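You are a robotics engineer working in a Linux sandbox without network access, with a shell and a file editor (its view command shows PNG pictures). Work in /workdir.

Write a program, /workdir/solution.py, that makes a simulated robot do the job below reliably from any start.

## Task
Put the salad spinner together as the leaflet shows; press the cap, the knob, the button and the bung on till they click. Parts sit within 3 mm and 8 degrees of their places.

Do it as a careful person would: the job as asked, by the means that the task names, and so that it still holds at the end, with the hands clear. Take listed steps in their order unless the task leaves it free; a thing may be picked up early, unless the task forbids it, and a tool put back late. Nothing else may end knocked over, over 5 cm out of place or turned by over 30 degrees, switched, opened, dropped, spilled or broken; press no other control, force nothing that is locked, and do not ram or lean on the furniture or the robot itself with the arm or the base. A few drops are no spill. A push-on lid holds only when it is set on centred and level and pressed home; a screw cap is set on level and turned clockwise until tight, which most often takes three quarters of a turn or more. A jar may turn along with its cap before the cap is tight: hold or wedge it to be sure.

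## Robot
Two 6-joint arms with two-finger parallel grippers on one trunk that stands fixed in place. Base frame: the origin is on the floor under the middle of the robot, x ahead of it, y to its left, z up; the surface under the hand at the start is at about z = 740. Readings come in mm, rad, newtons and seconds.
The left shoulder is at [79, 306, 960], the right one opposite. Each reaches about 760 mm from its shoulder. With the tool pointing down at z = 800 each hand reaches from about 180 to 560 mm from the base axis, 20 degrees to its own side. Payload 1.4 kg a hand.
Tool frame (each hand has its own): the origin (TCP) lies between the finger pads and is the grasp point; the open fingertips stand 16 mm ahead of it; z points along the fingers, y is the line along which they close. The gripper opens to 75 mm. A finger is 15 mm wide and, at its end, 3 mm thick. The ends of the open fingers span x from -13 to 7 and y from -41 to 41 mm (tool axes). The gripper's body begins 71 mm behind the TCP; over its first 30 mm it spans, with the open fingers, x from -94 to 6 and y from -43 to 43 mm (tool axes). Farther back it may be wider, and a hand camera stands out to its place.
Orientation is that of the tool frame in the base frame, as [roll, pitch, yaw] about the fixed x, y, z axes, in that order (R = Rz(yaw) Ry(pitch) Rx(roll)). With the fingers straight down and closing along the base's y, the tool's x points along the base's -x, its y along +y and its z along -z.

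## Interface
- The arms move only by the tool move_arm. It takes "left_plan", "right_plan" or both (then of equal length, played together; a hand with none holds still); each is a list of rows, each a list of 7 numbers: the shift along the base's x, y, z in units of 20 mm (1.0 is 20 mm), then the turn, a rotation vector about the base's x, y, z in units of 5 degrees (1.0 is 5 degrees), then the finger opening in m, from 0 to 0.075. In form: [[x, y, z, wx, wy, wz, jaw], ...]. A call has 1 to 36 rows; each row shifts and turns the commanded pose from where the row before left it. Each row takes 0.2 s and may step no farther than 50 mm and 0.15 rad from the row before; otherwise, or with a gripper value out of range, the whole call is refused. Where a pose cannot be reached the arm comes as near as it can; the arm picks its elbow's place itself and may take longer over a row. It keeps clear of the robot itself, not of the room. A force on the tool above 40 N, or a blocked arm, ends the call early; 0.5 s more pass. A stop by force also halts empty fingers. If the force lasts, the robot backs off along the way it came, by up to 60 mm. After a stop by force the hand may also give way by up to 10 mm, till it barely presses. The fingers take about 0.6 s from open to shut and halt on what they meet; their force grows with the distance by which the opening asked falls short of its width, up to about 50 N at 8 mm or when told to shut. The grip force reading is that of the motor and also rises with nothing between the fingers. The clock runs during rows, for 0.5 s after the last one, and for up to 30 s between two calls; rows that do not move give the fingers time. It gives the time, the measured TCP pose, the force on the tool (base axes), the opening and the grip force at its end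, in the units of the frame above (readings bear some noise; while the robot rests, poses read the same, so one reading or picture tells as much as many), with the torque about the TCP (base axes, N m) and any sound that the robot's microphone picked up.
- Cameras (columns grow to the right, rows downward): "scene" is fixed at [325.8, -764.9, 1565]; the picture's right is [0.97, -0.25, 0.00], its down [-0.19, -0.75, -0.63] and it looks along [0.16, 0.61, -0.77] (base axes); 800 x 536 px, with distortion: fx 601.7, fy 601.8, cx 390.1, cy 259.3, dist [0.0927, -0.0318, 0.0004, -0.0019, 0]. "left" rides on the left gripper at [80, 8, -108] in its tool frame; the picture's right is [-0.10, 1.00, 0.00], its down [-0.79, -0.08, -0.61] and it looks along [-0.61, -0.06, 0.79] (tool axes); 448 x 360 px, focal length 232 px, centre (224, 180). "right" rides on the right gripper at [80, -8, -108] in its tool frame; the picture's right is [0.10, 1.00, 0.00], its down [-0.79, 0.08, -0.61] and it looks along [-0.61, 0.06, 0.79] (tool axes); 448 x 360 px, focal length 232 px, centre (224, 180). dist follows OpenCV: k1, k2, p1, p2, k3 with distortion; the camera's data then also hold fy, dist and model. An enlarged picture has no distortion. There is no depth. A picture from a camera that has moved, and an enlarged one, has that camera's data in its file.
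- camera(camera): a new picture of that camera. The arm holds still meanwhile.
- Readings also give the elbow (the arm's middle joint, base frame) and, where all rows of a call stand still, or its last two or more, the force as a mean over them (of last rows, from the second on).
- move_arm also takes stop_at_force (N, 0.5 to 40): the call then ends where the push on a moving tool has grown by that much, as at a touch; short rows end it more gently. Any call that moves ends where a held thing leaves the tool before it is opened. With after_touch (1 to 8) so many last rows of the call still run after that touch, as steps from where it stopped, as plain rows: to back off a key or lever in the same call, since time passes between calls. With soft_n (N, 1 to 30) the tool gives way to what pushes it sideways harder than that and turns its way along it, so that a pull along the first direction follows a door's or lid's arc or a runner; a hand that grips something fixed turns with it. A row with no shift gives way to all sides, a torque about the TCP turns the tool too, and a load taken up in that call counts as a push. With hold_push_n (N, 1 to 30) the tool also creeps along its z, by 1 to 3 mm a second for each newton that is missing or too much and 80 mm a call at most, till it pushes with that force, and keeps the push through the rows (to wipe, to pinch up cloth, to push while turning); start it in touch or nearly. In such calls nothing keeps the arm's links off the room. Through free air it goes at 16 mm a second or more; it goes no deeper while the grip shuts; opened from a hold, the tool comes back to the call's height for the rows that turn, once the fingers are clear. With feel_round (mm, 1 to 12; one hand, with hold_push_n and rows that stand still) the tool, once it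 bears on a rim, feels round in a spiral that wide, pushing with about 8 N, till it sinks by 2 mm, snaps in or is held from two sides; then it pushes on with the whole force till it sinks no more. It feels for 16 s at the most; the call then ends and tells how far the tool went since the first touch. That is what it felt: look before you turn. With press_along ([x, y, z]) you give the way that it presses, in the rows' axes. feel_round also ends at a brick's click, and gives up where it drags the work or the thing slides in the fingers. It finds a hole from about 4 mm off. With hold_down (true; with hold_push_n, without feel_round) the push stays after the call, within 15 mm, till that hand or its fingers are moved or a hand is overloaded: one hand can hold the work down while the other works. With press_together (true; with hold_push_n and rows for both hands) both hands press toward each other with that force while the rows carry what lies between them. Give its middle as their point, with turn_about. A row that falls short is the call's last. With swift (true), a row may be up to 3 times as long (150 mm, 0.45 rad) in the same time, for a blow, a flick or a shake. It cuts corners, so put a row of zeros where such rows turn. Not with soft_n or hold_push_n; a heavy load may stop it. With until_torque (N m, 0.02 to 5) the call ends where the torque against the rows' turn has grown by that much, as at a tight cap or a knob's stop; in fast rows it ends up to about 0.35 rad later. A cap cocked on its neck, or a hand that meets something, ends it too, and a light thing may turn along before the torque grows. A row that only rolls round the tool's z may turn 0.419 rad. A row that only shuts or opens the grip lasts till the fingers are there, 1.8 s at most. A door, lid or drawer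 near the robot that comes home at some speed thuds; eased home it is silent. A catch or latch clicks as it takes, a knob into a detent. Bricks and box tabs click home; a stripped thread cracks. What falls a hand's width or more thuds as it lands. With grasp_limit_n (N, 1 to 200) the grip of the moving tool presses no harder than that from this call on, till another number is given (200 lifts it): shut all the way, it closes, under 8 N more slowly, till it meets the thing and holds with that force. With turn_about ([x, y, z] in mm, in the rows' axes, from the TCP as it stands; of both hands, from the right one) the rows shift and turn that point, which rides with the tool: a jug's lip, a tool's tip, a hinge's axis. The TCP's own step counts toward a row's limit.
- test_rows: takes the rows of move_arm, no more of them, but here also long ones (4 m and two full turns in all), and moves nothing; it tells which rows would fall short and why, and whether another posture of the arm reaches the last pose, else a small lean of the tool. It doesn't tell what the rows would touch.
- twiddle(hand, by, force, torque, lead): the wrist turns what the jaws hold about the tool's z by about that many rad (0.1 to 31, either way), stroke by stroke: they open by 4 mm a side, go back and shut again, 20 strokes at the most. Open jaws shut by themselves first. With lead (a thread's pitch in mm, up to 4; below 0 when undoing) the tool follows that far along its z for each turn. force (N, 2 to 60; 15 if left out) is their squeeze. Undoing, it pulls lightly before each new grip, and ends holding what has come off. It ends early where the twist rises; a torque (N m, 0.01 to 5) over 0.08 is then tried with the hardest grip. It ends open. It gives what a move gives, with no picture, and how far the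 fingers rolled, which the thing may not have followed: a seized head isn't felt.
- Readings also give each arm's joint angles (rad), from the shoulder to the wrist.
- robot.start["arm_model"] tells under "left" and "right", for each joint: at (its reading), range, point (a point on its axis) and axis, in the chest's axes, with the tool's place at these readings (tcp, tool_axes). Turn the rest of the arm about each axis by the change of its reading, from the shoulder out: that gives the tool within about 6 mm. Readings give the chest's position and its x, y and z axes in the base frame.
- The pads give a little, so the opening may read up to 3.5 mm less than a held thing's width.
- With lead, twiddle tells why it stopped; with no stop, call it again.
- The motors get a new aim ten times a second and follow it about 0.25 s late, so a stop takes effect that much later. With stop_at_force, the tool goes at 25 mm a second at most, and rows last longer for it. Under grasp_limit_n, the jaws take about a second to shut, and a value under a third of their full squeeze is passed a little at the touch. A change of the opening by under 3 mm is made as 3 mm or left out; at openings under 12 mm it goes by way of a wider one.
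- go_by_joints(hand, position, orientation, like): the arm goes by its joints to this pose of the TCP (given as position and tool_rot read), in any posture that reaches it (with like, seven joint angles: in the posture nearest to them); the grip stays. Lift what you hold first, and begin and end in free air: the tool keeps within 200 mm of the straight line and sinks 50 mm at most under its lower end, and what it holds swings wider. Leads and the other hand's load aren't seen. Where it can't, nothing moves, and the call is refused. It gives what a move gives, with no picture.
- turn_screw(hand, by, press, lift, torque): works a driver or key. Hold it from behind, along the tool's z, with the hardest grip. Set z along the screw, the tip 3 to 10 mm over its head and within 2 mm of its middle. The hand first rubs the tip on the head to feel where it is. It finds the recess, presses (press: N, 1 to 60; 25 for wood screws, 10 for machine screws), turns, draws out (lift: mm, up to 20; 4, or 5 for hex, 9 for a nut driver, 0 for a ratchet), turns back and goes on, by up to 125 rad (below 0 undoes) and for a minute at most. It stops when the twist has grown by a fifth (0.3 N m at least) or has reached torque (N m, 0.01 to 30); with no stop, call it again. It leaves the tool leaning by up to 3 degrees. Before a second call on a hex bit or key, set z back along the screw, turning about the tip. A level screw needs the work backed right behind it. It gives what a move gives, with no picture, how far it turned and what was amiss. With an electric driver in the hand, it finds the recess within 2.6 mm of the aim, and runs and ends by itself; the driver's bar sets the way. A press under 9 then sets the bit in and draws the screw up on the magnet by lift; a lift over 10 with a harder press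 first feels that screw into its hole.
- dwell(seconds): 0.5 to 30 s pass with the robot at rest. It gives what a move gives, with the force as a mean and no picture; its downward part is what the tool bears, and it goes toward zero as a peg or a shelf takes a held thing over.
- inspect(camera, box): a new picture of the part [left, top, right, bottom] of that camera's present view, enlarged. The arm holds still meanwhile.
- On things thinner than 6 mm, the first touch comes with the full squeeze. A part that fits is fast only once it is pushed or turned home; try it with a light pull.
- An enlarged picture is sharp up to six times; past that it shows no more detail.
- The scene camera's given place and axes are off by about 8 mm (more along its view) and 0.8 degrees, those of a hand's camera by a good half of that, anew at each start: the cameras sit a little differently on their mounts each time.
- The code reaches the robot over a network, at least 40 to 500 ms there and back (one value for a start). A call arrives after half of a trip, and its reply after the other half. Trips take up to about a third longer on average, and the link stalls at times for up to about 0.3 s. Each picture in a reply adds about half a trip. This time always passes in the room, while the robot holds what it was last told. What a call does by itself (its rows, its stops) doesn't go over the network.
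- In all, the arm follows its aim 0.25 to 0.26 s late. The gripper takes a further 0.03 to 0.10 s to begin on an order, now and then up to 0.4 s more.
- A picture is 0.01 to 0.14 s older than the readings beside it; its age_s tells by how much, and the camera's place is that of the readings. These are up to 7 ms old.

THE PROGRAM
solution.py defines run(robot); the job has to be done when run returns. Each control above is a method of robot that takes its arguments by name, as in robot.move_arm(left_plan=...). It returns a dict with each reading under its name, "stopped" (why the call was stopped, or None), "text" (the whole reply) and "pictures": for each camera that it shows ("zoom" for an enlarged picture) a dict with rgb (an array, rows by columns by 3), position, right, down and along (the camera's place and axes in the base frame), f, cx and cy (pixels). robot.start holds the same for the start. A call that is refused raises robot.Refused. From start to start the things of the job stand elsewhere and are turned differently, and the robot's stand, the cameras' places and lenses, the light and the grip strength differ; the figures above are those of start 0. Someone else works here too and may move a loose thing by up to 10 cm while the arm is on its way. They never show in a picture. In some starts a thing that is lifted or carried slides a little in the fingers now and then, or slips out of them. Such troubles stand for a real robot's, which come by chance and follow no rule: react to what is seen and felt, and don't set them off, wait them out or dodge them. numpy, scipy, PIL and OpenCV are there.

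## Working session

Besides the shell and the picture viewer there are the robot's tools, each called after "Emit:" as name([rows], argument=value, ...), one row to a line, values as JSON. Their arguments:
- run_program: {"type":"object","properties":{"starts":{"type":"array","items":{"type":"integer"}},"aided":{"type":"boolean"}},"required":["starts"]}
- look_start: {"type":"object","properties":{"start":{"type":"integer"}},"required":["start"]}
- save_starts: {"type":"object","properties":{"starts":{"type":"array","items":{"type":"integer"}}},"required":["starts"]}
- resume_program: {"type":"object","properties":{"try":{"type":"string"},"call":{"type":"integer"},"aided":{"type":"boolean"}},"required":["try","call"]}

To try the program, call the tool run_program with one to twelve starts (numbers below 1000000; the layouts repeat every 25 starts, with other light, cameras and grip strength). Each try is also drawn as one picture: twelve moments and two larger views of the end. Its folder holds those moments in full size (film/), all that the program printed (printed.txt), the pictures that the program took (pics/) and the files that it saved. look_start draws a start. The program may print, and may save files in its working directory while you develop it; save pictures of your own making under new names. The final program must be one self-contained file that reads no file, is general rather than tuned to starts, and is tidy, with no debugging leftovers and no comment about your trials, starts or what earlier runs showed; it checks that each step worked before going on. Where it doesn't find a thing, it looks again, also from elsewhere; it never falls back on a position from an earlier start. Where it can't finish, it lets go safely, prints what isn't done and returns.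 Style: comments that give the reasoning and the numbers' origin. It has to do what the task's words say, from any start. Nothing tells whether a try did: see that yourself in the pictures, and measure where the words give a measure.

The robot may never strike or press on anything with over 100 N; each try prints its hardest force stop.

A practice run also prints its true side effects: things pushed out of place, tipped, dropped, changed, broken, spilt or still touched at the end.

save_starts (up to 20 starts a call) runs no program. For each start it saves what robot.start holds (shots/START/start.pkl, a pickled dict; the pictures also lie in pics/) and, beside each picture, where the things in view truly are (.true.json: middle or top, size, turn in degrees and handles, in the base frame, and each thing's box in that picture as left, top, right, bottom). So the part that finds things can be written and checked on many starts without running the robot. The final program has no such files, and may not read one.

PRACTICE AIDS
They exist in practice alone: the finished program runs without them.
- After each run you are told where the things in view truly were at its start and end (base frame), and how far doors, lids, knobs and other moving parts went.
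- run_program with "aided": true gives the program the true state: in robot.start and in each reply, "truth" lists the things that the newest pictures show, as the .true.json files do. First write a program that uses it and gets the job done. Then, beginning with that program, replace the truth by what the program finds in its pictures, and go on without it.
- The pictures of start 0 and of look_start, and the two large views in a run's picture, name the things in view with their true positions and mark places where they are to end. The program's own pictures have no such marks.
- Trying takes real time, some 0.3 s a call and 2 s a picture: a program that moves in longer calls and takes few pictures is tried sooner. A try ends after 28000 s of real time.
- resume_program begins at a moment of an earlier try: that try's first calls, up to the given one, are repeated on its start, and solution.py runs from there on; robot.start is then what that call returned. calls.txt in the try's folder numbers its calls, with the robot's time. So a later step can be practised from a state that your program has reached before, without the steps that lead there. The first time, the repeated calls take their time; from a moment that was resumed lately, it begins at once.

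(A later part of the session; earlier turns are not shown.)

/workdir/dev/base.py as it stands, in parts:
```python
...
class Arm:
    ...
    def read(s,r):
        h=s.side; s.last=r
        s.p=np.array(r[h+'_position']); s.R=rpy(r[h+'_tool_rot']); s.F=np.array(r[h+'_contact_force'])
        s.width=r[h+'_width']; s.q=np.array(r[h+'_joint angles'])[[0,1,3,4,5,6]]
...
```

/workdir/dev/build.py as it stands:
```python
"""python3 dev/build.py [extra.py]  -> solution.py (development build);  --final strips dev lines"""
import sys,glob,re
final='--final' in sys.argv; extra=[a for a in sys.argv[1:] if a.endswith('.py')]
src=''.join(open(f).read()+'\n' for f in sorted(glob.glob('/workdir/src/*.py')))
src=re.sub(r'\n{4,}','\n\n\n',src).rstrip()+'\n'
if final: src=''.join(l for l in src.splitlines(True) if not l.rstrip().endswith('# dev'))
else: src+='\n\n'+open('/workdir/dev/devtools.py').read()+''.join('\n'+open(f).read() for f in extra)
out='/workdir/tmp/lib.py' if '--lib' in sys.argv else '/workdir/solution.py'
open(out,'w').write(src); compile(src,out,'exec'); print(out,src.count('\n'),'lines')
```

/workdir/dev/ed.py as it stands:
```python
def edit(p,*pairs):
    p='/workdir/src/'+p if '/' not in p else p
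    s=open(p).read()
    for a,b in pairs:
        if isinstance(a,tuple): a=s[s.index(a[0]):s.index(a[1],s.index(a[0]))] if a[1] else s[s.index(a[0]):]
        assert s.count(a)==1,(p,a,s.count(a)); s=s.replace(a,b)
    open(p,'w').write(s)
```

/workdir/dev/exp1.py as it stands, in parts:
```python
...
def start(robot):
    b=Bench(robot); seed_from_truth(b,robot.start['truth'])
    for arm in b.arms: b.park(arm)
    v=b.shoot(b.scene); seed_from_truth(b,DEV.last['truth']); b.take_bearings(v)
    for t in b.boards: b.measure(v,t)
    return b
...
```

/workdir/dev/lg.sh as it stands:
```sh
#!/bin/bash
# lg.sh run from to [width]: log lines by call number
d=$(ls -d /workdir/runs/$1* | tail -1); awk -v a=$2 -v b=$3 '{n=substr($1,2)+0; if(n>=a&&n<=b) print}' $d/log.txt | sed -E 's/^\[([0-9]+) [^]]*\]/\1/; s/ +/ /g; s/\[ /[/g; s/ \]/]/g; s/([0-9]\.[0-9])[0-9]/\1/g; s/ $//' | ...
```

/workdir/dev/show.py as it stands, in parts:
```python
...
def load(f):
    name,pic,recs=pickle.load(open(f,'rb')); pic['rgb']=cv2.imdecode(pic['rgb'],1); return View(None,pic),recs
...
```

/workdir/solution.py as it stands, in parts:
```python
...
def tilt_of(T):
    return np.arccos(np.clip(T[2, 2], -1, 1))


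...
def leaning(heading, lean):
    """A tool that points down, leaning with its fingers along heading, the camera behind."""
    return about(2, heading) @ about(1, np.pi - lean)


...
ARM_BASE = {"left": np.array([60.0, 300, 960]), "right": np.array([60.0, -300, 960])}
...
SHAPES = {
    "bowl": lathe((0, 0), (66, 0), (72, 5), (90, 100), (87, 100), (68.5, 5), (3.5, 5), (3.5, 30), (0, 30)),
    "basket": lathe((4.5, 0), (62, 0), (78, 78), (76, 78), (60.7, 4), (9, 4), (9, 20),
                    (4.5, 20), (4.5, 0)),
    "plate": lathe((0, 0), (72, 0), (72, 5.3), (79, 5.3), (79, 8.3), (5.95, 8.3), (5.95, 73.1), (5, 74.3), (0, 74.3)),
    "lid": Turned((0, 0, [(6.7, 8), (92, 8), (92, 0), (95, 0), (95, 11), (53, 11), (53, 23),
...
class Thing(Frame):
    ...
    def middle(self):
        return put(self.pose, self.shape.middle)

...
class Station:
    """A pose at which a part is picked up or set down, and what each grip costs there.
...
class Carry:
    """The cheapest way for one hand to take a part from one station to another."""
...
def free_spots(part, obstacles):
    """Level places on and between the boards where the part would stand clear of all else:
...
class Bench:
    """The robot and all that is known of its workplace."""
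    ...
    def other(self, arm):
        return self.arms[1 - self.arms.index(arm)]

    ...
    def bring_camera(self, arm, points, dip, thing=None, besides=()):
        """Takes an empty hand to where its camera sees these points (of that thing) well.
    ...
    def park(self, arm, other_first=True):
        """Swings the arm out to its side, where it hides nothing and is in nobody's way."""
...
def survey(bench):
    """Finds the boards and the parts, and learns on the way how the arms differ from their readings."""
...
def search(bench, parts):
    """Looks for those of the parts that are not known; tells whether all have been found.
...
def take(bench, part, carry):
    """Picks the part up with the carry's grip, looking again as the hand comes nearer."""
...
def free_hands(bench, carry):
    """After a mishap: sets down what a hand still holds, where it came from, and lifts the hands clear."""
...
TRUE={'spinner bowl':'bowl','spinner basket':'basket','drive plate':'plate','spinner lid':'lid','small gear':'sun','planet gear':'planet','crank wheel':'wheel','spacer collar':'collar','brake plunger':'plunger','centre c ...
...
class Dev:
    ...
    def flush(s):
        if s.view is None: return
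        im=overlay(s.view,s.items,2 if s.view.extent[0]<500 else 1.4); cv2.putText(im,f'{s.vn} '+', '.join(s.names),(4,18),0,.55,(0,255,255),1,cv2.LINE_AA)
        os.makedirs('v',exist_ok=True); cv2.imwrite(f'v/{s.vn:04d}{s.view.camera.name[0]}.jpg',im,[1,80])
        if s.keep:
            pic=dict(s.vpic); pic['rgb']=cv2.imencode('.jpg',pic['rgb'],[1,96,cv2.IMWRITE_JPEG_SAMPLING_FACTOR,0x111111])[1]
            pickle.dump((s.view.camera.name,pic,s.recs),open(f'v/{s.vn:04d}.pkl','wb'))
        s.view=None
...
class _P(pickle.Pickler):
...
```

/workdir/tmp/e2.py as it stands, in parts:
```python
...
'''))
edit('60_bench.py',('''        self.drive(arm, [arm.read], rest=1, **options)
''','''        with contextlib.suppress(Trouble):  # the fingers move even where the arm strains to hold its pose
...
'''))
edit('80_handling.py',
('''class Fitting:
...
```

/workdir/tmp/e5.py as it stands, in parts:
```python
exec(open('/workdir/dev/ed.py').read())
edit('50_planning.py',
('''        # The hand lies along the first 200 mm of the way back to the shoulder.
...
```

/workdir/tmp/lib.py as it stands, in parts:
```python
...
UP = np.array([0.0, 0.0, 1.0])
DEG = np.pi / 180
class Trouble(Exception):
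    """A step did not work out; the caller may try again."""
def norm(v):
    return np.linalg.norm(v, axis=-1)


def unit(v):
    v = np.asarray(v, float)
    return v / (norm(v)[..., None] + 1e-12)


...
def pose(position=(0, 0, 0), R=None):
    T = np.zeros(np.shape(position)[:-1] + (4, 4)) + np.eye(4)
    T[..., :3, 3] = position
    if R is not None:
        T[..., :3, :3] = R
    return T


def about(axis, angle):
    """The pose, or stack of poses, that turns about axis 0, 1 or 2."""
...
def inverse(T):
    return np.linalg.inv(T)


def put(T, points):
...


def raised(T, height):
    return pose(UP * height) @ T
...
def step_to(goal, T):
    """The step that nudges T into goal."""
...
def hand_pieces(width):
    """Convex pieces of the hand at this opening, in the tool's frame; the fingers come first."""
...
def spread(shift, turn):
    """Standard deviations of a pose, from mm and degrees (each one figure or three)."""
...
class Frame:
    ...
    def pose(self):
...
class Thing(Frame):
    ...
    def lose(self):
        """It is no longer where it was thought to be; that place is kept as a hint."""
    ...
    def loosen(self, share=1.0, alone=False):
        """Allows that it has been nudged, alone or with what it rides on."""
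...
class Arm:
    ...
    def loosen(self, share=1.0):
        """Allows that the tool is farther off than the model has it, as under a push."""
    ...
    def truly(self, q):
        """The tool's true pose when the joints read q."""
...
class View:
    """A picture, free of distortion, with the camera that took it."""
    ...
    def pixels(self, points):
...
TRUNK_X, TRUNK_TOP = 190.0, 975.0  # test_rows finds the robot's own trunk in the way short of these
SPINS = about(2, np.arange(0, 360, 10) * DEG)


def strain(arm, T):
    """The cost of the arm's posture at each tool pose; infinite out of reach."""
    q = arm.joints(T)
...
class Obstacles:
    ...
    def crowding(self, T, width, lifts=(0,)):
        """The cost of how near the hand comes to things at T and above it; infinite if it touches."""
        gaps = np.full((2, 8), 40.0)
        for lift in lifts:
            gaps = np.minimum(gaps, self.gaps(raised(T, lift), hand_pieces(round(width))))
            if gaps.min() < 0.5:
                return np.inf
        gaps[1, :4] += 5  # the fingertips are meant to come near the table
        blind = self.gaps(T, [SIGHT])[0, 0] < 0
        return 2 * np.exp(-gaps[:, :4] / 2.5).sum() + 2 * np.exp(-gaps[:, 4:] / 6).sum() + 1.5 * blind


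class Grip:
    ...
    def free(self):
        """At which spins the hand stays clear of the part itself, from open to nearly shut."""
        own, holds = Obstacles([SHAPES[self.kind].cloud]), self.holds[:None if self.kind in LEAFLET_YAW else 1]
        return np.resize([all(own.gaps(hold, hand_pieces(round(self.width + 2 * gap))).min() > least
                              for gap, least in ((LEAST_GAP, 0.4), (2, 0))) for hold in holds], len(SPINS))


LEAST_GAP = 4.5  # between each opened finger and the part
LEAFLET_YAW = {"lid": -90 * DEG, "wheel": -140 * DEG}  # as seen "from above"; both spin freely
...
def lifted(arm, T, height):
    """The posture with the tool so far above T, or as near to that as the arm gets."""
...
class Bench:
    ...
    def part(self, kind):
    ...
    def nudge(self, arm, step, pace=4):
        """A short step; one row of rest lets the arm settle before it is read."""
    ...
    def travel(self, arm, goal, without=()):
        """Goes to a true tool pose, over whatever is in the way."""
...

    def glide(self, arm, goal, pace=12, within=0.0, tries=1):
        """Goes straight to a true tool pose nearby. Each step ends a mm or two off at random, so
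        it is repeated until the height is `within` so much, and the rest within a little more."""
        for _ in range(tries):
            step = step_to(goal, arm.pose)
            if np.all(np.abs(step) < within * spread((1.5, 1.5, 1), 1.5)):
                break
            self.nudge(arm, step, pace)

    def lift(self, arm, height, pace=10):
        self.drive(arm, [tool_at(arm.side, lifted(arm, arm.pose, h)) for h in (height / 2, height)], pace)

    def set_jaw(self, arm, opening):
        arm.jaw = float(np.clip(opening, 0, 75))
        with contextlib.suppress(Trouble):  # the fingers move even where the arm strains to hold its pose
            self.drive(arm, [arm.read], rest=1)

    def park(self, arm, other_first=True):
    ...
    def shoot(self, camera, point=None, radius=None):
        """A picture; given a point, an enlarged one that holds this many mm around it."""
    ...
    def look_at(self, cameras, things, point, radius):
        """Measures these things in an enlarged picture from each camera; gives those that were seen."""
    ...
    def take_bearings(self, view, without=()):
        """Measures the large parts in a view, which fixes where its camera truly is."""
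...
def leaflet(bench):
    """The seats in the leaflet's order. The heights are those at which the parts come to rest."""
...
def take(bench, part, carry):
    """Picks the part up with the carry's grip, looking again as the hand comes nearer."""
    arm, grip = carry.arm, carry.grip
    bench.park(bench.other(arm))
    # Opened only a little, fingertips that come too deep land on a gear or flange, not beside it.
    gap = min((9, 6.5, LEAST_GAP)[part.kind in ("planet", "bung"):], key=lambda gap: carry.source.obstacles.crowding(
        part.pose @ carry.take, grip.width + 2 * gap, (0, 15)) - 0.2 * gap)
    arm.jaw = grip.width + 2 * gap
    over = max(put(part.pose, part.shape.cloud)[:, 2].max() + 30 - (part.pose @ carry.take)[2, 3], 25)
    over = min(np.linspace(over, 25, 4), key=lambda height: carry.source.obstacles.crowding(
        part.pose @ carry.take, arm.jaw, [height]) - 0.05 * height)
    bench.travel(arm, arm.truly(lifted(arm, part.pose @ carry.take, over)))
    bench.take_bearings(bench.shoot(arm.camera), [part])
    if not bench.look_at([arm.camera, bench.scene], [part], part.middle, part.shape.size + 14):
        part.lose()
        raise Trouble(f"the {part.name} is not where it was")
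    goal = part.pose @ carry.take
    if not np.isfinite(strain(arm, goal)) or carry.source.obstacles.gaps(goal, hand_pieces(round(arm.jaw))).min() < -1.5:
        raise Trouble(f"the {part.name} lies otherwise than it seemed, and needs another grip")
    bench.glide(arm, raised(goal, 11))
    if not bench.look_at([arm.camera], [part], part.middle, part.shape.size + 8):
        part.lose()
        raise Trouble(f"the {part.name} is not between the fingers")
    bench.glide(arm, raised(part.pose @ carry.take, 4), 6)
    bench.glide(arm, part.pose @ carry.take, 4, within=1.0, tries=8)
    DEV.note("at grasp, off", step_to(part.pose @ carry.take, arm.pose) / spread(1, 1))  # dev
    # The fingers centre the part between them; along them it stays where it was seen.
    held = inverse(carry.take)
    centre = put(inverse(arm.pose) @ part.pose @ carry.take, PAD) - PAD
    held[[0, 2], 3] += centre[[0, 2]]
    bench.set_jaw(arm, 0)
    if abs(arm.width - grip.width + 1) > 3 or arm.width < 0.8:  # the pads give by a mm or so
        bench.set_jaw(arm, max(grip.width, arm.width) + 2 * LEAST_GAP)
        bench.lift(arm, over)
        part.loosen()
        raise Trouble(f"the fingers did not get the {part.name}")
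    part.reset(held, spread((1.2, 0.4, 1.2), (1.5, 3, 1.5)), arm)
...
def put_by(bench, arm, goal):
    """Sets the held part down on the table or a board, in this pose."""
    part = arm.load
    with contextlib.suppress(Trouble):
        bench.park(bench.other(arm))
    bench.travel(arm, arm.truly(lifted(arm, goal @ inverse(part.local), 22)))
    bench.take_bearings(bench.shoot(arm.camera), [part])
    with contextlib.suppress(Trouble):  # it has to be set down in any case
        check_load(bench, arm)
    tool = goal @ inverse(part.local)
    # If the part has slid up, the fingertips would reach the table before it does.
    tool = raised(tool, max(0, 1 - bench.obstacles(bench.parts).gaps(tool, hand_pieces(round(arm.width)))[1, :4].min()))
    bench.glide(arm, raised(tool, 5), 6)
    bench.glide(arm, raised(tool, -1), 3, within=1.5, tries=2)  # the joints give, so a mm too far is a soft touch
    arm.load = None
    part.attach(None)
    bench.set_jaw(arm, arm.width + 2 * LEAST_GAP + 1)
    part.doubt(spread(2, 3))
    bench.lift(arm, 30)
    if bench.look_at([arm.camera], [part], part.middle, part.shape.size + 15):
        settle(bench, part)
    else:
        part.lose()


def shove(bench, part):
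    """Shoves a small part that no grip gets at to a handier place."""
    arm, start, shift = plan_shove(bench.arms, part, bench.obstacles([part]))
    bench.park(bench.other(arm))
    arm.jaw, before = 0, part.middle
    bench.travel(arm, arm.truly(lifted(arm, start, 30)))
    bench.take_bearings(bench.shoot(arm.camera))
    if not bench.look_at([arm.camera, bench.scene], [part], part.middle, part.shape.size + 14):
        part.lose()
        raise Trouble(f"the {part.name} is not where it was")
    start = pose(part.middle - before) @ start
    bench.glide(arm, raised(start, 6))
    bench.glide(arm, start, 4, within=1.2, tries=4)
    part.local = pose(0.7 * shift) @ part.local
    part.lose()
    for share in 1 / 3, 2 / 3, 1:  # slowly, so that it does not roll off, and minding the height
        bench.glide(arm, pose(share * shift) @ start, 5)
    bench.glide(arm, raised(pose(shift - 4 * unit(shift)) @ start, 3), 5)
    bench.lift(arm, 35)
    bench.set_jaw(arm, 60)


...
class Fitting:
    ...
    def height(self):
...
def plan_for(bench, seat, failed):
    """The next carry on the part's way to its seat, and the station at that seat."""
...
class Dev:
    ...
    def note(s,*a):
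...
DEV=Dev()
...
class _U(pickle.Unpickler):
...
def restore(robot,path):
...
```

View /workdir/tmp/m.png

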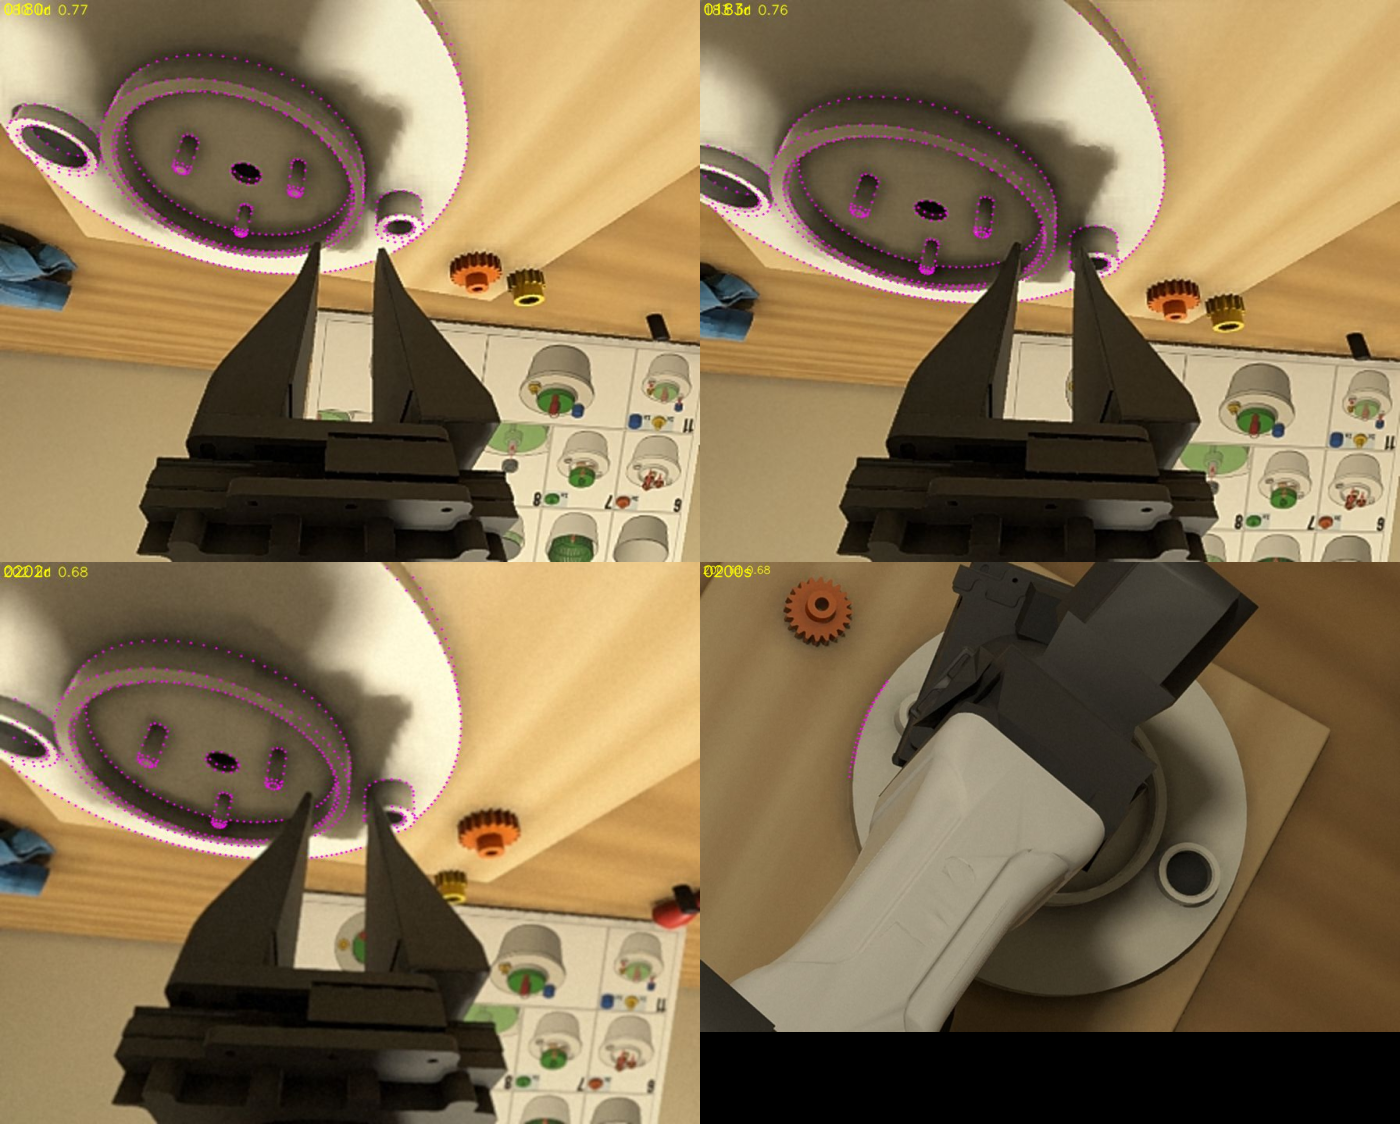

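```bash
cd /workdir; cat > tmp/e1.py <<'E'
exec(open('/workdir/dev/ed.py').read())
edit('50_planning.py',
('''            if gaps.min() < 0.5:
                return np.inf
''','''            if np.any(gaps < LEAST_ROOM):
                return np.inf
'''),
('''SPINS = about(2, np.arange(0, 360, 10) * DEG)
''','''SPINS = about(2, np.arange(0, 360, 10) * DEG)
# The least gap of each piece of the hand from other things, and from the table. The farther a
# piece is from the fingertips, the less exactly its place is known.
LEAST_ROOM = np.array([[0.5, 2, 0.5, 2, 3, 3, 3, 3], [0.5] * 8])
'''),
('''        return np.resize([all(own.gaps(hold, hand_pieces(round(self.width + 2 * gap))).min() > least
                              for gap, least in ((LEAST_GAP, 0.4), (2, 0))) for hold in holds], len(SPINS))
''','''        widest = 8 if self.kind in LEAFLET_YAW else LEAST_GAP  # well away from the sockets and pins
        return np.resize([all(own.gaps(hold, hand_pieces(round(self.width + 2 * gap))).min() > least
                              for gap, least in ((widest, 0.4), (2, 0))) for hold in holds], len(SPINS))
'''))
edit('60_bench.py',
(('    def glide(self','    def lift('),'''    def glide(self, arm, goal, pace=12, within=0.0, tries=1):
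        """Goes straight to a true tool pose nearby. Each step ends a mm or two off at random, so
        it is repeated until the height is `within` so much, and the rest within a little more.
        It gives way to whatever it meets, and tells whether it has got to within 4 mm all the same."""
        for _ in range(tries):
            step = step_to(goal, arm.pose)
            if np.all(np.abs(step) < within * spread((1.5, 1.5, 1), 1.5)):
                break
            self.nudge(arm, step, pace)
            if arm.force[2] > 7 or norm(arm.force) > 11:  # in free air, friction shows as less
                short = norm(step_to(goal, arm.pose)[:3])
                self.nudge(arm, 0.4 * arm.force)
                DEV.note("MET SOMETHING", short)  # dev
                return short < 4
        return True

'''))
edit('80_handling.py',
(('    # Opened only a little','    DEV.note("at grasp'),'''    # Opened only a little, fingertips that come too deep land on a gear or flange, not beside it.
    goal, gaps, obstacles = part.pose @ carry.take, (LEAST_GAP, 6.5, 9), bench.obstacles()
    arm.jaw = grip.width + 2 * min(gaps[:2] if part.kind in ("planet", "bung") else gaps, key=lambda gap: (
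        obstacles.crowding(goal, grip.width + 2 * gap, (0, 15)) - 0.2 * gap))
    over = max(put(part.pose, part.shape.cloud)[:, 2].max() + 30 - goal[2, 3], 25)
    over = min(np.linspace(over, 25, 4), key=lambda height: obstacles.crowding(goal, arm.jaw, [height]) - 0.05 * height)
    bench.travel(arm, arm.truly(lifted(arm, goal, over)))
    bench.take_bearings(bench.shoot(arm.camera), [part])
    if not bench.look_at([arm.camera, bench.scene], [part], part.middle, part.shape.size + 14):
        part.lose()
        raise Trouble(f"the {part.name} is not where it was")
    goal = part.pose @ carry.take
    room = bench.obstacles([part]).gaps(goal, hand_pieces(round(arm.jaw))) - LEAST_ROOM
    if not np.isfinite(strain(arm, goal)) or room.min() < -2:
        raise Trouble(f"the {part.name} lies otherwise than it seemed, and needs another grip")
    free = bench.glide(arm, raised(goal, 11))
    if free and not bench.look_at([arm.camera], [part], part.middle, part.shape.size + 8):
        part.lose()
        raise Trouble(f"the {part.name} is not between the fingers")
    goal = part.pose @ carry.take
    if not (free and bench.glide(arm, raised(goal, 4), 6) and bench.glide(arm, goal, 4, within=1.0, tries=8)):
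        bench.lift(arm, over)
        part.loosen()
        raise Trouble(f"the hand has met something on its way to the {part.name}")
'''),
('''    bench.glide(arm, raised(tool, 5), 6)
    bench.glide(arm, raised(tool, -1), 3, within=1.5, tries=2)  # the joints give, so a mm too far is a soft touch
''','''    if bench.glide(arm, raised(tool, 5), 6):
        bench.glide(arm, raised(tool, -1), 3, within=1.5, tries=2)  # the joints give, so a mm too far is a soft touch
'''),
('''    bench.glide(arm, raised(start, 6))
    bench.glide(arm, start, 4, within=1.2, tries=4)
    part.local = pose(0.7 * shift) @ part.local
    part.lose()
    for share in 1 / 3, 2 / 3, 1:  # slowly, so that it does not roll off, and minding the height
        bench.glide(arm, pose(share * shift) @ start, 5)
    bench.glide(arm, raised(pose(shift - 4 * unit(shift)) @ start, 3), 5)
    bench.lift(arm, 35)
    bench.set_jaw(arm, 60)
''','''    part.local = pose(0.7 * shift) @ part.local
    part.lose()
    sweep(bench, arm, start, shift)
'''),
('''def shove(bench, part):''','''def sweep(bench, arm, start, shift):
    """Lowers the shut fingers to the start and pushes sideways: slowly, so that nothing rolls
    off, and in three legs, so that they keep their height."""
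    if bench.glide(arm, raised(start, 6)) and bench.glide(arm, start, 4, within=1.2, tries=4):
        all(bench.glide(arm, pose(share * shift) @ start, 5) for share in (1 / 3, 2 / 3, 1))
        bench.glide(arm, pose(3 * UP - 4 * unit(shift)) @ arm.pose, 5)
    bench.lift(arm, 35)
    bench.set_jaw(arm, 60)


def shove(bench, part):'''))
E
python3 tmp/e1.py; cp tmp/lib.py tmp/lib_old.py; python3 dev/build.py --lib
cat > dev/plantest.py <<'E'
"""plan from the checkpoints of earlier runs: python3 dev/plantest.py lib 'glob'"""
import sys,glob
exec(open(sys.argv[1]).read()); DEV.quiet=True
for d in sorted(glob.glob('/workdir/runs/'+sys.argv[2])):
    out=[]
    for f in sorted(glob.glob(d+'/ck/*.pkl')):
        if '_on_' in f or 'room' in f: continue
        b,i=restore(object(),f[len('/workdir/runs/'):]); seat=leaflet(b)[i-1]
        if not seat.part.known: out.append(seat.part.kind[:4]+'?'); continue
        c,t=plan_for(b,seat,[])
        out.append(seat.part.kind[:4]+(f'{c.total:.1f}'+'R'*(c.target is not t) if c else ' NONE'))
    print(d[-12:],*out,flush=True)
E
(python3 dev/plantest.py tmp/lib_old.py '028*' > tmp/a.txt &  python3 dev/plantest.py tmp/lib.py '028*' > tmp/b.txt; wait); paste -d'\n' tmp/a.txt tmp/b.txt
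```

```text
/workdir/tmp/lib.py 2541 lines
028_start100 bask2.5 plat0.2 lid0.4 sun1.0 plan1.1 plan1.5 plan0.7 whee0.9 coll1.5 cap0.9 knob5.9 plun2.5 butt0.4 bung1.8
028_start100 bask2.5 plat0.2 lid0.4 sun1.0 plan1.1 plan1.5 plan0.7 whee0.9 coll1.5 cap0.9 knob5.9 plun2.5 butt0.4 bung1.8
028_start101 bask0.6 plat0.2 lid0.7 sun0.9 plan2.2 plan0.9 plan0.6 whee0.9 coll1.7 cap0.9 knob10.2R plun2.2 butt0.4 bung1.1
028_start101 bask0.6 plat0.2 lid0.7 sun0.9 plan2.2 plan0.9 plan0.6 whee0.9 coll1.7 cap0.9 knob10.2R plun2.2 butt0.4 bung1.1
028_start104 bask0.6 plat0.2 lid2.0 sun0.9 plan1.8 plan1.2 plan1.3 whee1.6 coll1.7 cap1.2 knob11.2R plun2.2 butt0.4 bung1.9
028_start104 bask0.6 plat0.2 lid2.0 sun0.9 plan1.8 plan1.2 plan1.3 whee1.6 coll1.7 cap1.2 knob11.2R plun2.2 butt0.4 bung1.9
028_start106 bask0.6 plat0.2 lid0.6 sun0.9 plan2.4 plan0.9 plan4.0 whee1.2 coll1.6 cap1.0 knob2.8 plun2.5 butt0.5 bung2.2
028_start106 bask0.6 plat0.2 lid0.6 sun0.9 plan2.4 plan0.9 plan4.0 whee1.2 coll1.6 cap1.0 knob2.8 plun2.5 butt0.5 bung2.2
028_start111 bask0.9 plat0.2 lid0.5 sun1.0 plan1.3 plan1.3 plan11.3R whee1.1 coll1.5 cap0.9 knob11.6R plun2.4 butt0.5 bung1.3
028_start111 bask0.9 plat0.2 lid0.5 sun1.0 plan1.3 plan1.3 plan11.3R whee1.1 coll1.5 cap0.9 knob11.6R plun2.4 butt0.5 bung1.3
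028_start114 bask0.9 plat0.2 lid0.4 sun1.0 plan2.6 plan2.4 plan0.8 whee1.2 coll1.6 cap0.9 knob2.7 plun2.0 butt0.5 bung1.1
028_start114 bask0.9 plat0.2 lid0.4 sun1.0 plan2.6 plan2.4 plan0.8 whee1.2 coll1.6 cap0.9 knob2.7 plun2.0 butt0.5 bung1.1
028_start117 bask0.9 plat0.2 lid0.6 sun1.3 plan2.8 plan1.1 plan12.3R whee1.0 coll1.7 cap0.9 knob2.5 plun1.8 butt0.5 bung1.1
028_start117 bask0.9 plat0.2 lid0.6 sun1.3 plan2.8 plan1.1 plan12.3R whee1.0 coll1.7 cap0.9 knob2.5 plun1.8 butt0.5 bung1.1
028_start124 bask1.2 plat0.3 lid1.7 sun1.3 plan2.0 plan1.0 plan1.0 whee0.9 coll1.9 cap0.9 knob5.4 plun2.4 butt0.4 bung1.8
028_start124 bask1.2 plat0.3 lid1.7 sun1.3 plan2.0 plan1.0 plan1.0 whee0.9 coll1.9 cap0.9 knob5.4 plun2.4 butt0.4 bung1.8
```

```bash
cd /workdir; cat > dev/drop.py <<'E'
"""data: small parts dropped in random attitudes, seen from several places, with the truth"""
def record(b,view,t):
    os.makedirs('rec',exist_ok=True)
    with open(f'rec/{DEV.n:04d}.pkl','wb') as f:
        p=_P(f); p.robot=b.robot; p.dump((b,view.camera,view.pic,t))
def run(robot):
    bench=Bench(robot); survey(bench)
    rng=np.random.default_rng(int(abs(robot.start['left_position'][1]*10)))
    small=[p for p in bench.parts if not p.shape.large]
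    for rnd in range(4):
        for part in small:
            carry=None
            try:
                if not part.known: continue
                ob=bench.obstacles([part]); st=Station(part.pose,ob); carry=Carry(bench.arms,part.kind,st,st)
                if not carry: DEV.note('NOGRIP',part.kind,part.middle); continue
                carry.total=0; DEV.planned(part,carry,st)
                take(bench,part,carry); arm=carry.arm
                sp=free_spots(part,bench.obstacles([part])); r=norm(sp[:,:2]-ARM_BASE[arm.side][:2])
                sp=sp[(sp[:,3]>25)&(r<520)&(r>300)&(sp[:,0]>360)]
                for k in range(300):
                    at=sp[rng.integers(len(sp)),:3]; way=np.arctan2(*(at-ARM_BASE[arm.side])[1::-1])
                    T=leaning(way+rng.uniform(-1,1),rng.uniform(-.3,1.1))@about(2,rng.uniform(-1.9,1.9)); T[:3,3]=at+UP*rng.uniform(50,90)
                    want=tilt_of(T@part.local)/DEG
                    if np.isfinite(strain(arm,T)) and bench.obstacles([part]).gaps(T,hand_pieces(75)).min()>12 and want>70-k/3: break
                else: T=raised(arm.pose,40)
                bench.travel(arm,T); arm.load=None; part.lose(); bench.set_jaw(arm,75); bench.lift(arm,40)
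                search(bench,[part])
            except Trouble as e:
                DEV.note('TROUBLE',e)
                with contextlib.suppress(Trouble): free_hands(bench,carry)
        for arm in bench.arms: bench.park(arm)
        bench.take_bearings(bench.shoot(bench.scene))
        truth=[t for t in DEV.newest if t['name'] in TRUE and TRUE[t['name']] in SHAPES and not SHAPES[TRUE[t['name']]].large]
        for t in truth:
            k=TRUE[t['name']]; c=np.array(t['centre'],float)
            near=[p for p in small if p.known and norm(p.middle-c)<25]
            DEV.note('TRUTH',k,c,t['tilt'],'BELIEF',*[f'{p.kind}{p.middle.round()}t{tilt_of(p.pose)/DEG:.0f}' for p in near])
            if c[2]>700: record(bench,bench.shoot(bench.scene,c,SHAPES[k].size+25),t)
        for t in truth:
            k=TRUE[t['name']]; c=np.array(t['centre'],float)
            if c[2]<700 or not t['tilt'] and rng.random()<.6: continue
            arm=min(bench.arms,key=lambda a:norm(c-ARM_BASE[a.side])); besides=[]
            bench.park(bench.other(arm))
            for dip in 65,45:
                if bench.bring_camera(arm,c+SHAPES[k].size*np.r_[np.eye(3),-np.eye(3)]*.5+UP*12,dip*DEG,None,besides):
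                    besides=[unit(c-arm.camera.pose[:3,3])]
                    record(bench,bench.shoot(arm.camera,c,SHAPES[k].size+25),t)
    DEV.flush()
E
cp solution.py tmp/solution_028.py; python3 dev/build.py dev/drop.py
```

```text
/workdir/solution.py 2591 lines
```

Emit:
run_program(starts=[2,9], aided=true)

```text
start 2: the program ran to its end; ended at 1789 s after 1119 calls; force stops 0; side effects: none; picture: runs/029_start2/film.png
truly, at the start (base frame, mm): spinner bowl middle [408.0, -10.0, 790.0], turned -90.0 degrees; spinner basket middle [561.0, 340.0, 787.0], turned -28.0 degrees; drive plate middle [313.0, 209.0, 785.0], turned -93.0 degrees; spinner lid middle [470.0, -333.0, 761.0], turned -90.0 degrees; small gear middle [556.0, -153.0, 757.0], turned 175.0 degrees; planet gear middle [473.0, -178.0, 757.0], turned -90.0 degrees; planet gear middle [397.0, -182.0, 757.0], turned -167.0 degrees; planet gear middle [255.0, -156.0, 757.0], turned -93.0 degrees; crank wheel middle [287.0, -393.0, 768.0], turned -69.0 degrees; spacer collar middle [328.0, -244.0, 752.0], turned -99.0 degrees; brake plunger middle [484.0, 135.0, 759.0], turned -175.0 degrees; centre cap middle [283.0, -224.0, 755.0], turned 143.0 degrees; crank knob middle [530.0, 51.0, 751.0], turned 105.0 degrees; brake button middle [292.0, 431.0, 757.0], turned -109.0 degrees; bung middle [253.0, 359.0, 759.0], turned -158.0 degrees; gear board middle [408.0, -288.0, 744.0], turned -90.0 degrees
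truly, at the end (base frame, mm): spinner bowl middle [408.0, -10.0, 790.0], turned -90.0 degrees; spinner basket middle [561.0, 340.0, 787.0], turned -28.0 degrees; drive plate middle [313.0, 209.0, 785.0], turned -93.0 degrees; spinner lid middle [470.0, -333.0, 761.0], turned -90.0 degrees; small gear middle [605.0, -187.0, 750.0], turned -91.0 degrees; planet gear middle [498.0, -220.0, 759.0], turned -40.0 degrees; planet gear middle [443.0, -156.0, 762.0], turned -3.0 degrees; planet gear middle [434.0, -209.0, 759.0], turned -138.0 degrees; crank wheel middle [287.0, -393.0, 768.0], turned -69.0 degrees; spacer collar middle [583.0, -201.0, 749.0], turned 154.0 degrees; brake plunger middle [423.0, 165.0, 754.0], turned 99.0 degrees; centre cap middle [437.0, -186.0, 755.0], turned 58.0 degrees; crank knob middle [459.0, 169.0, 759.0], turned -76.0 degrees; brake button middle [855.0, 323.0, 755.0], turned -154.0 degrees; bung middle [590.0, 203.0, 751.0], turned 133.0 degrees; basket board middle [395.0, 268.0, 744.0], turned -93.0 degrees

start 9: the program ran to its end; ended at 1103 s after 849 calls; force stops 0; side effects: none; picture: runs/029_start9/film.png
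truly, at the start (base frame, mm): spinner bowl middle [528.0, 45.0, 790.0], turned -86.0 degrees; spinner basket middle [630.0, 380.0, 787.0], turned 81.0 degrees; drive plate middle [430.0, 256.0, 785.0], turned -90.0 degrees; spinner lid middle [570.0, -283.0, 761.0], turned -90.0 degrees; small gear middle [628.0, -103.0, 757.0], turned 72.0 degrees; planet gear middle [643.0, -151.0, 757.0], turned -163.0 degrees; planet gear middle [455.0, -82.0, 756.0], turned 116.0 degrees; planet gear middle [330.0, -185.0, 754.0], turned 152.0 degrees; crank wheel middle [366.0, -322.0, 768.0], turned 106.0 degrees; spacer collar middle [430.0, -175.0, 752.0], turned 149.0 degrees; brake plunger middle [592.0, 190.0, 759.0], turned -100.0 degrees; centre cap middle [378.0, -198.0, 755.0], turned -90.0 degrees; crank knob middle [654.0, 179.0, 759.0], turned -152.0 degrees; brake button middle [381.0, 466.0, 759.0], turned 63.0 degrees; bung middle [461.0, 438.0, 759.0], turned -26.0 degrees; gear board middle [508.0, -238.0, 744.0], turned -90.0 degrees
truly, at the end (base frame, mm): spinner bowl middle [530.0, 47.0, 790.0], turned -88.0 degrees; spinner basket middle [630.0, 380.0, 787.0], turned 81.0 degrees; drive plate middle [430.0, 256.0, 785.0], turned -90.0 degrees; spinner lid middle [570.0, -283.0, 761.0], turned -90.0 degrees; small gear middle [475.0, -194.0, 757.0], turned -52.0 degrees; planet gear middle [410.0, -276.0, 757.0], turned -35.0 degrees; planet gear middle [556.0, -113.0, 762.0], turned -165.0 degrees; planet gear middle [434.0, 38.0, 749.0], turned 103.0 degrees; crank wheel middle [366.0, -322.0, 768.0], turned 106.0 degrees; brake plunger middle [592.0, 190.0, 759.0], turned -100.0 degrees; centre cap middle [430.0, 85.0, 747.0], turned 161.0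 degrees; crank knob middle [655.0, 177.0, 759.0], turned -93.0 degrees; brake button middle [488.0, 132.0, 755.0], turned 138.0 degrees; bung middle [393.0, 395.0, 759.0], turned 39.0 degrees; basket board middle [508.0, 318.0, 744.0], turned -90.0 degrees; checked napkin middle [437.0, -521.0, 765.0], its own corners [[418.0, -581.0, 741.0], [520.0, -509.0, 742.0], [496.0, -581.0, 787.0], [345.0, -535.0, 741.0]], 17% lying open
```

```bash
cd /workdir; for s in 2 9; do ls runs/029_start$s/rec | wc -l; dev/lg.sh 029_start$s 0 2000 130 | grep -E "TRUTH|TROUBLE|NOGRIP|MET"; done | sed 's/\. / /g; s/\.\]/]/g'
```

```text
114
304 TRUTH sun [594 -186 750] 90 BELIEF
305 TRUTH planet [491 -216 759] 132 BELIEF planet[471 -217 758]t163
306 TRUTH planet [588 -149 754] 19 BELIEF sun[574 -167 746]t90 planet[574 -146 754]t19
307 TRUTH planet [477 -152 757] 0 BELIEF planet[462 -146 757]t0
308 TRUTH collar [442 -149 758] 90 BELIEF planet[462 -146 757]t0 collar[426 -143 759]t90
309 TRUTH plunger [466 319 754] 90 BELIEF plunger[456 321 754]t90
310 TRUTH cap [613 -245 747] 180 BELIEF cap[600 -245 748]t0
311 TRUTH knob [407 351 759] 82 BELIEF knob[393 353 759]t82
312 TRUTH button [522 254 759] 180 BELIEF button[511 257 761]t0
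313 TRUTH bung [482 221 759] 0 BELIEF bung[468 223 759]t0
392 NOGRIP sun [574.3 -167.7 746.0]
420 TROUBLE the planet is not between the fingers
576 TRUTH sun [605 -187 750] 90 BELIEF collar[595 -207 750]t33
577 TRUTH planet [496 -213 759] 130 BELIEF
578 TRUTH planet [340 -215 759] 130 BELIEF planet[326 -213 761]t129
579 TRUTH planet [530 -52 749] 180 BELIEF planet[517 -49 750]t180
580 TRUTH collar [583 -201 749] 150 BELIEF collar[595 -207 750]t33
581 TRUTH plunger [438 286 754] 90 BELIEF plunger[427 288 753]t89
582 TRUTH cap [486 -184 755] 180 BELIEF cap[473 -183 756]t0
583 TRUTH knob [354 326 759] 83 BELIEF knob[341 328 759]t87
584 TRUTH button [855 323 755] 90 BELIEF
585 TRUTH bung [497 258 759] 0 BELIEF bung[484 259 759]t0
664 NOGRIP sun [575.2 -168.5 746.1]
708 TROUBLE the right arm cannot go that way
723 TROUBLE the collar lies otherwise than it seemed, and needs another grip
796 TROUBLE the button is not where it was
822 TRUTH sun [605 -187 750] 90 BELIEF
823 TRUTH planet [502 -217 759] 130 BELIEF planet[514 -201 761]t131
824 TRUTH planet [530 -205 759] 130 BELIEF planet[514 -201 761]t131
825 TRUTH planet [527 -52 749] 180 BELIEF planet[514 -50 750]t179
826 TRUTH collar [583 -201 749] 150 BELIEF collar[601 -213 751]t38
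827 TRUTH plunger [428 163 754] 90 BELIEF plunger[417 163 753]t89
828 TRUTH cap [523 -105 747] 180 BELIEF cap[511 -105 748]t0
829 TRUTH knob [434 229 759] 83 BELIEF knob[421 231 759]t87
830 TRUTH button [855 323 755] 90 BELIEF
831 TRUTH bung [404 319 759] 0 BELIEF bung[390 321 760]t0
910 NOGRIP sun [575.2 -168.9 746.0]
959 TROUBLE the collar is not between the fingers
1000 NOGRIP plunger [416.5 162.9 753.4]
1023 TRUTH sun [605 -187 750] 90 BELIEF
1024 TRUTH planet [498 -220 759] 130 BELIEF planet[484 -217 761]t129
1025 TRUTH planet [443 -156 762] 90 BELIEF
1026 TRUTH planet [434 -209 759] 130 BELIEF planet[419 -208 760]t132
1027 TRUTH collar [583 -201 749] 150 BELIEF
1028 TRUTH plunger [423 165 754] 90 BELIEF knob[446 171 759]t85 plunger[417 163 754]t89
1029 TRUTH cap [437 -186 755] 0 BELIEF cap[423 -184 755]t0
1030 TRUTH knob [459 169 759] 83 BELIEF knob[446 171 759]t85
1031 TRUTH button [855 323 755] 90 BELIEF
1032 TRUTH bung [590 203 751] 122 BELIEF bung[578 203 750]t120
94
127 TROUBLE the planet is not where it was
252 NOGRIP knob [646.4 179.4 755.8]
278 TROUBLE the plunger is not where it was
317 TRUTH sun [469 -121 758] 90 BELIEF sun[456 -120 761]t96
318 TRUTH planet [538 -140 757] 180 BELIEF planet[526 -137 757]t180
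319 TRUTH planet [454 -82 755] 29 BELIEF
320 TRUTH planet [434 38 749] 0 BELIEF planet[425 40 750]t0
321 TRUTH plunger [592 190 759] 0 BELIEF
322 TRUTH cap [430 85 747] 180 BELIEF cap[423 88 754]t114
323 TRUTH knob [655 177 759] 83 BELIEF knob[646 179 756]t79
324 TRUTH button [529 425 759] 0 BELIEF button[520 429 760]t0
325 TRUTH bung [474 428 759] 0 BELIEF bung[466 429 760]t0
419 TROUBLE the left hand has no free way there
419 NOGRIP knob [646.1 179.6 755.9]
424 TROUBLE the cap is not where it was
465 TRUTH sun [491 -127 757] 180 BELIEF sun[481 -125 757]t179
466 TRUTH planet [410 -276 757] 0 BELIEF
467 TRUTH planet [454 -82 755] 29 BELIEF planet[445 -81 756]t28
468 TRUTH planet [434 38 749] 0 BELIEF planet[425 41 750]t0
469 TRUTH collar [472 -16 744] 180 BELIEF
470 TRUTH plunger [592 190 759] 0 BELIEF
471 TRUTH cap [430 85 747] 180 BELIEF
472 TRUTH knob [655 177 759] 83 BELIEF knob[646 180 756]t79
473 TRUTH button [523 368 759] 0 BELIEF button[514 371 759]t0
474 TRUTH bung [462 446 759] 0 BELIEF bung[451 450 760]t0
596 TROUBLE the left hand has no free way there
596 NOGRIP knob [646.0 179.8 755.9]
640 TRUTH sun [304 -174 750] 90 BELIEF sun[293 -173 752]t90
641 TRUTH planet [410 -276 757] 0 BELIEF
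642 TRUTH planet [500 -192 759] 131 BELIEF planet[490 -191 760]t131
643 TRUTH planet [434 38 749] 0 BELIEF planet[425 40 749]t0
644 TRUTH collar [472 -16 744] 180 BELIEF
645 TRUTH plunger [592 190 759] 0 BELIEF
646 TRUTH cap [430 85 747] 180 BELIEF
647 TRUTH knob [655 177 759] 83 BELIEF knob[646 180 756]t79
648 TRUTH button [488 132 755] 90 BELIEF button[477 134 763]t91
649 TRUTH bung [520 426 759] 0 BELIEF bung[511 427 760]t0
761 TROUBLE the left hand has no free way there
761 NOGRIP knob [645.9 179.9 755.9]
761 NOGRIP button [477.4 134.2 763.2]
782 TRUTH sun [475 -194 757] 0 BELIEF sun[464 -194 758]t0
783 TRUTH planet [410 -276 757] 0 BELIEF
784 TRUTH planet [556 -113 762] 90 BELIEF planet[546 -112 764]t88
785 TRUTH planet [434 38 749] 0 BELIEF planet[425 40 749]t0
786 TRUTH plunger [592 190 759] 0 BELIEF
787 TRUTH cap [430 85 747] 180 BELIEF
788 TRUTH knob [655 177 759] 83 BELIEF knob[646 180 756]t79
789 TRUTH button [488 132 755] 90 BELIEF button[477 134 763]t91
790 TRUTH bung [393 395 759] 0 BELIEF bung[383 398 760]t0
```

```bash
cd /workdir; cat > dev/recs.py <<'E'
import glob
def load_rec(f):
    with open(f,'rb') as h:
        u=_U(h); u.robot=object(); b,cam,pic,t=u.load()
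    k=TRUE[t['name']]; off=np.array([-13,2,0]) if 'start2/' in f else np.array([-10,2,0]); c=np.array(t['centre'],float)+off
    near=[p for p in b.parts if p.known and not p.shape.large and norm(p.middle-c)<(22 if p.kind==k else 9)]
    for p in near: p.known=False
    return b,View(cam,pic),k,c,t
RECS=sorted(glob.glob('/workdir/runs/029*/rec/*.pkl'))
def tag(f): return f.split('start')[1].replace('/rec/','_')[:-4]
def crop(view,c,r,size=170):
    p=put(inverse(view.camera.pose),c); u=view.pixels(p); s=size/(2*r*view.f/p[2])
    M=np.c_[np.eye(2)*s,size/2-u*s]; return cv2.warpAffine(view.rgb,M,(size,size),flags=cv2.INTER_CUBIC)[...,::-1].copy(),M
def sheet(ims,cols,path='/workdir/tmp/m.png'):
    ims=ims+[ims[0]*0]*(-len(ims)%cols); cv2.imwrite(path,np.vstack([np.hstack(ims[i:i+cols]) for i in range(0,len(ims),cols)]))
E
cat > tmp/t2.py <<'E'
exec(open('/workdir/tmp/lib.py').read()); DEV.quiet=True; exec(open('/workdir/dev/recs.py').read())
ims=[]
for f in RECS:
    b,v,k,c,t=load_rec(f)
    if k in('cap','button','collar') or k=='plunger' and 'start9' in f:
        im,_=crop(v,c,SHAPES[k].size+10,150); cv2.putText(im,f"{tag(f)}{v.camera.name[0]} t{t['tilt']}",(2,12),0,.42,(0,0,255),1,cv2.LINE_AA); ims.append((k,im))
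sheet([im for k,im in sorted(ims,key=lambda x:x[0])],10); print(len(ims))
E
python3 tmp/t2.py
```

```text
72
```

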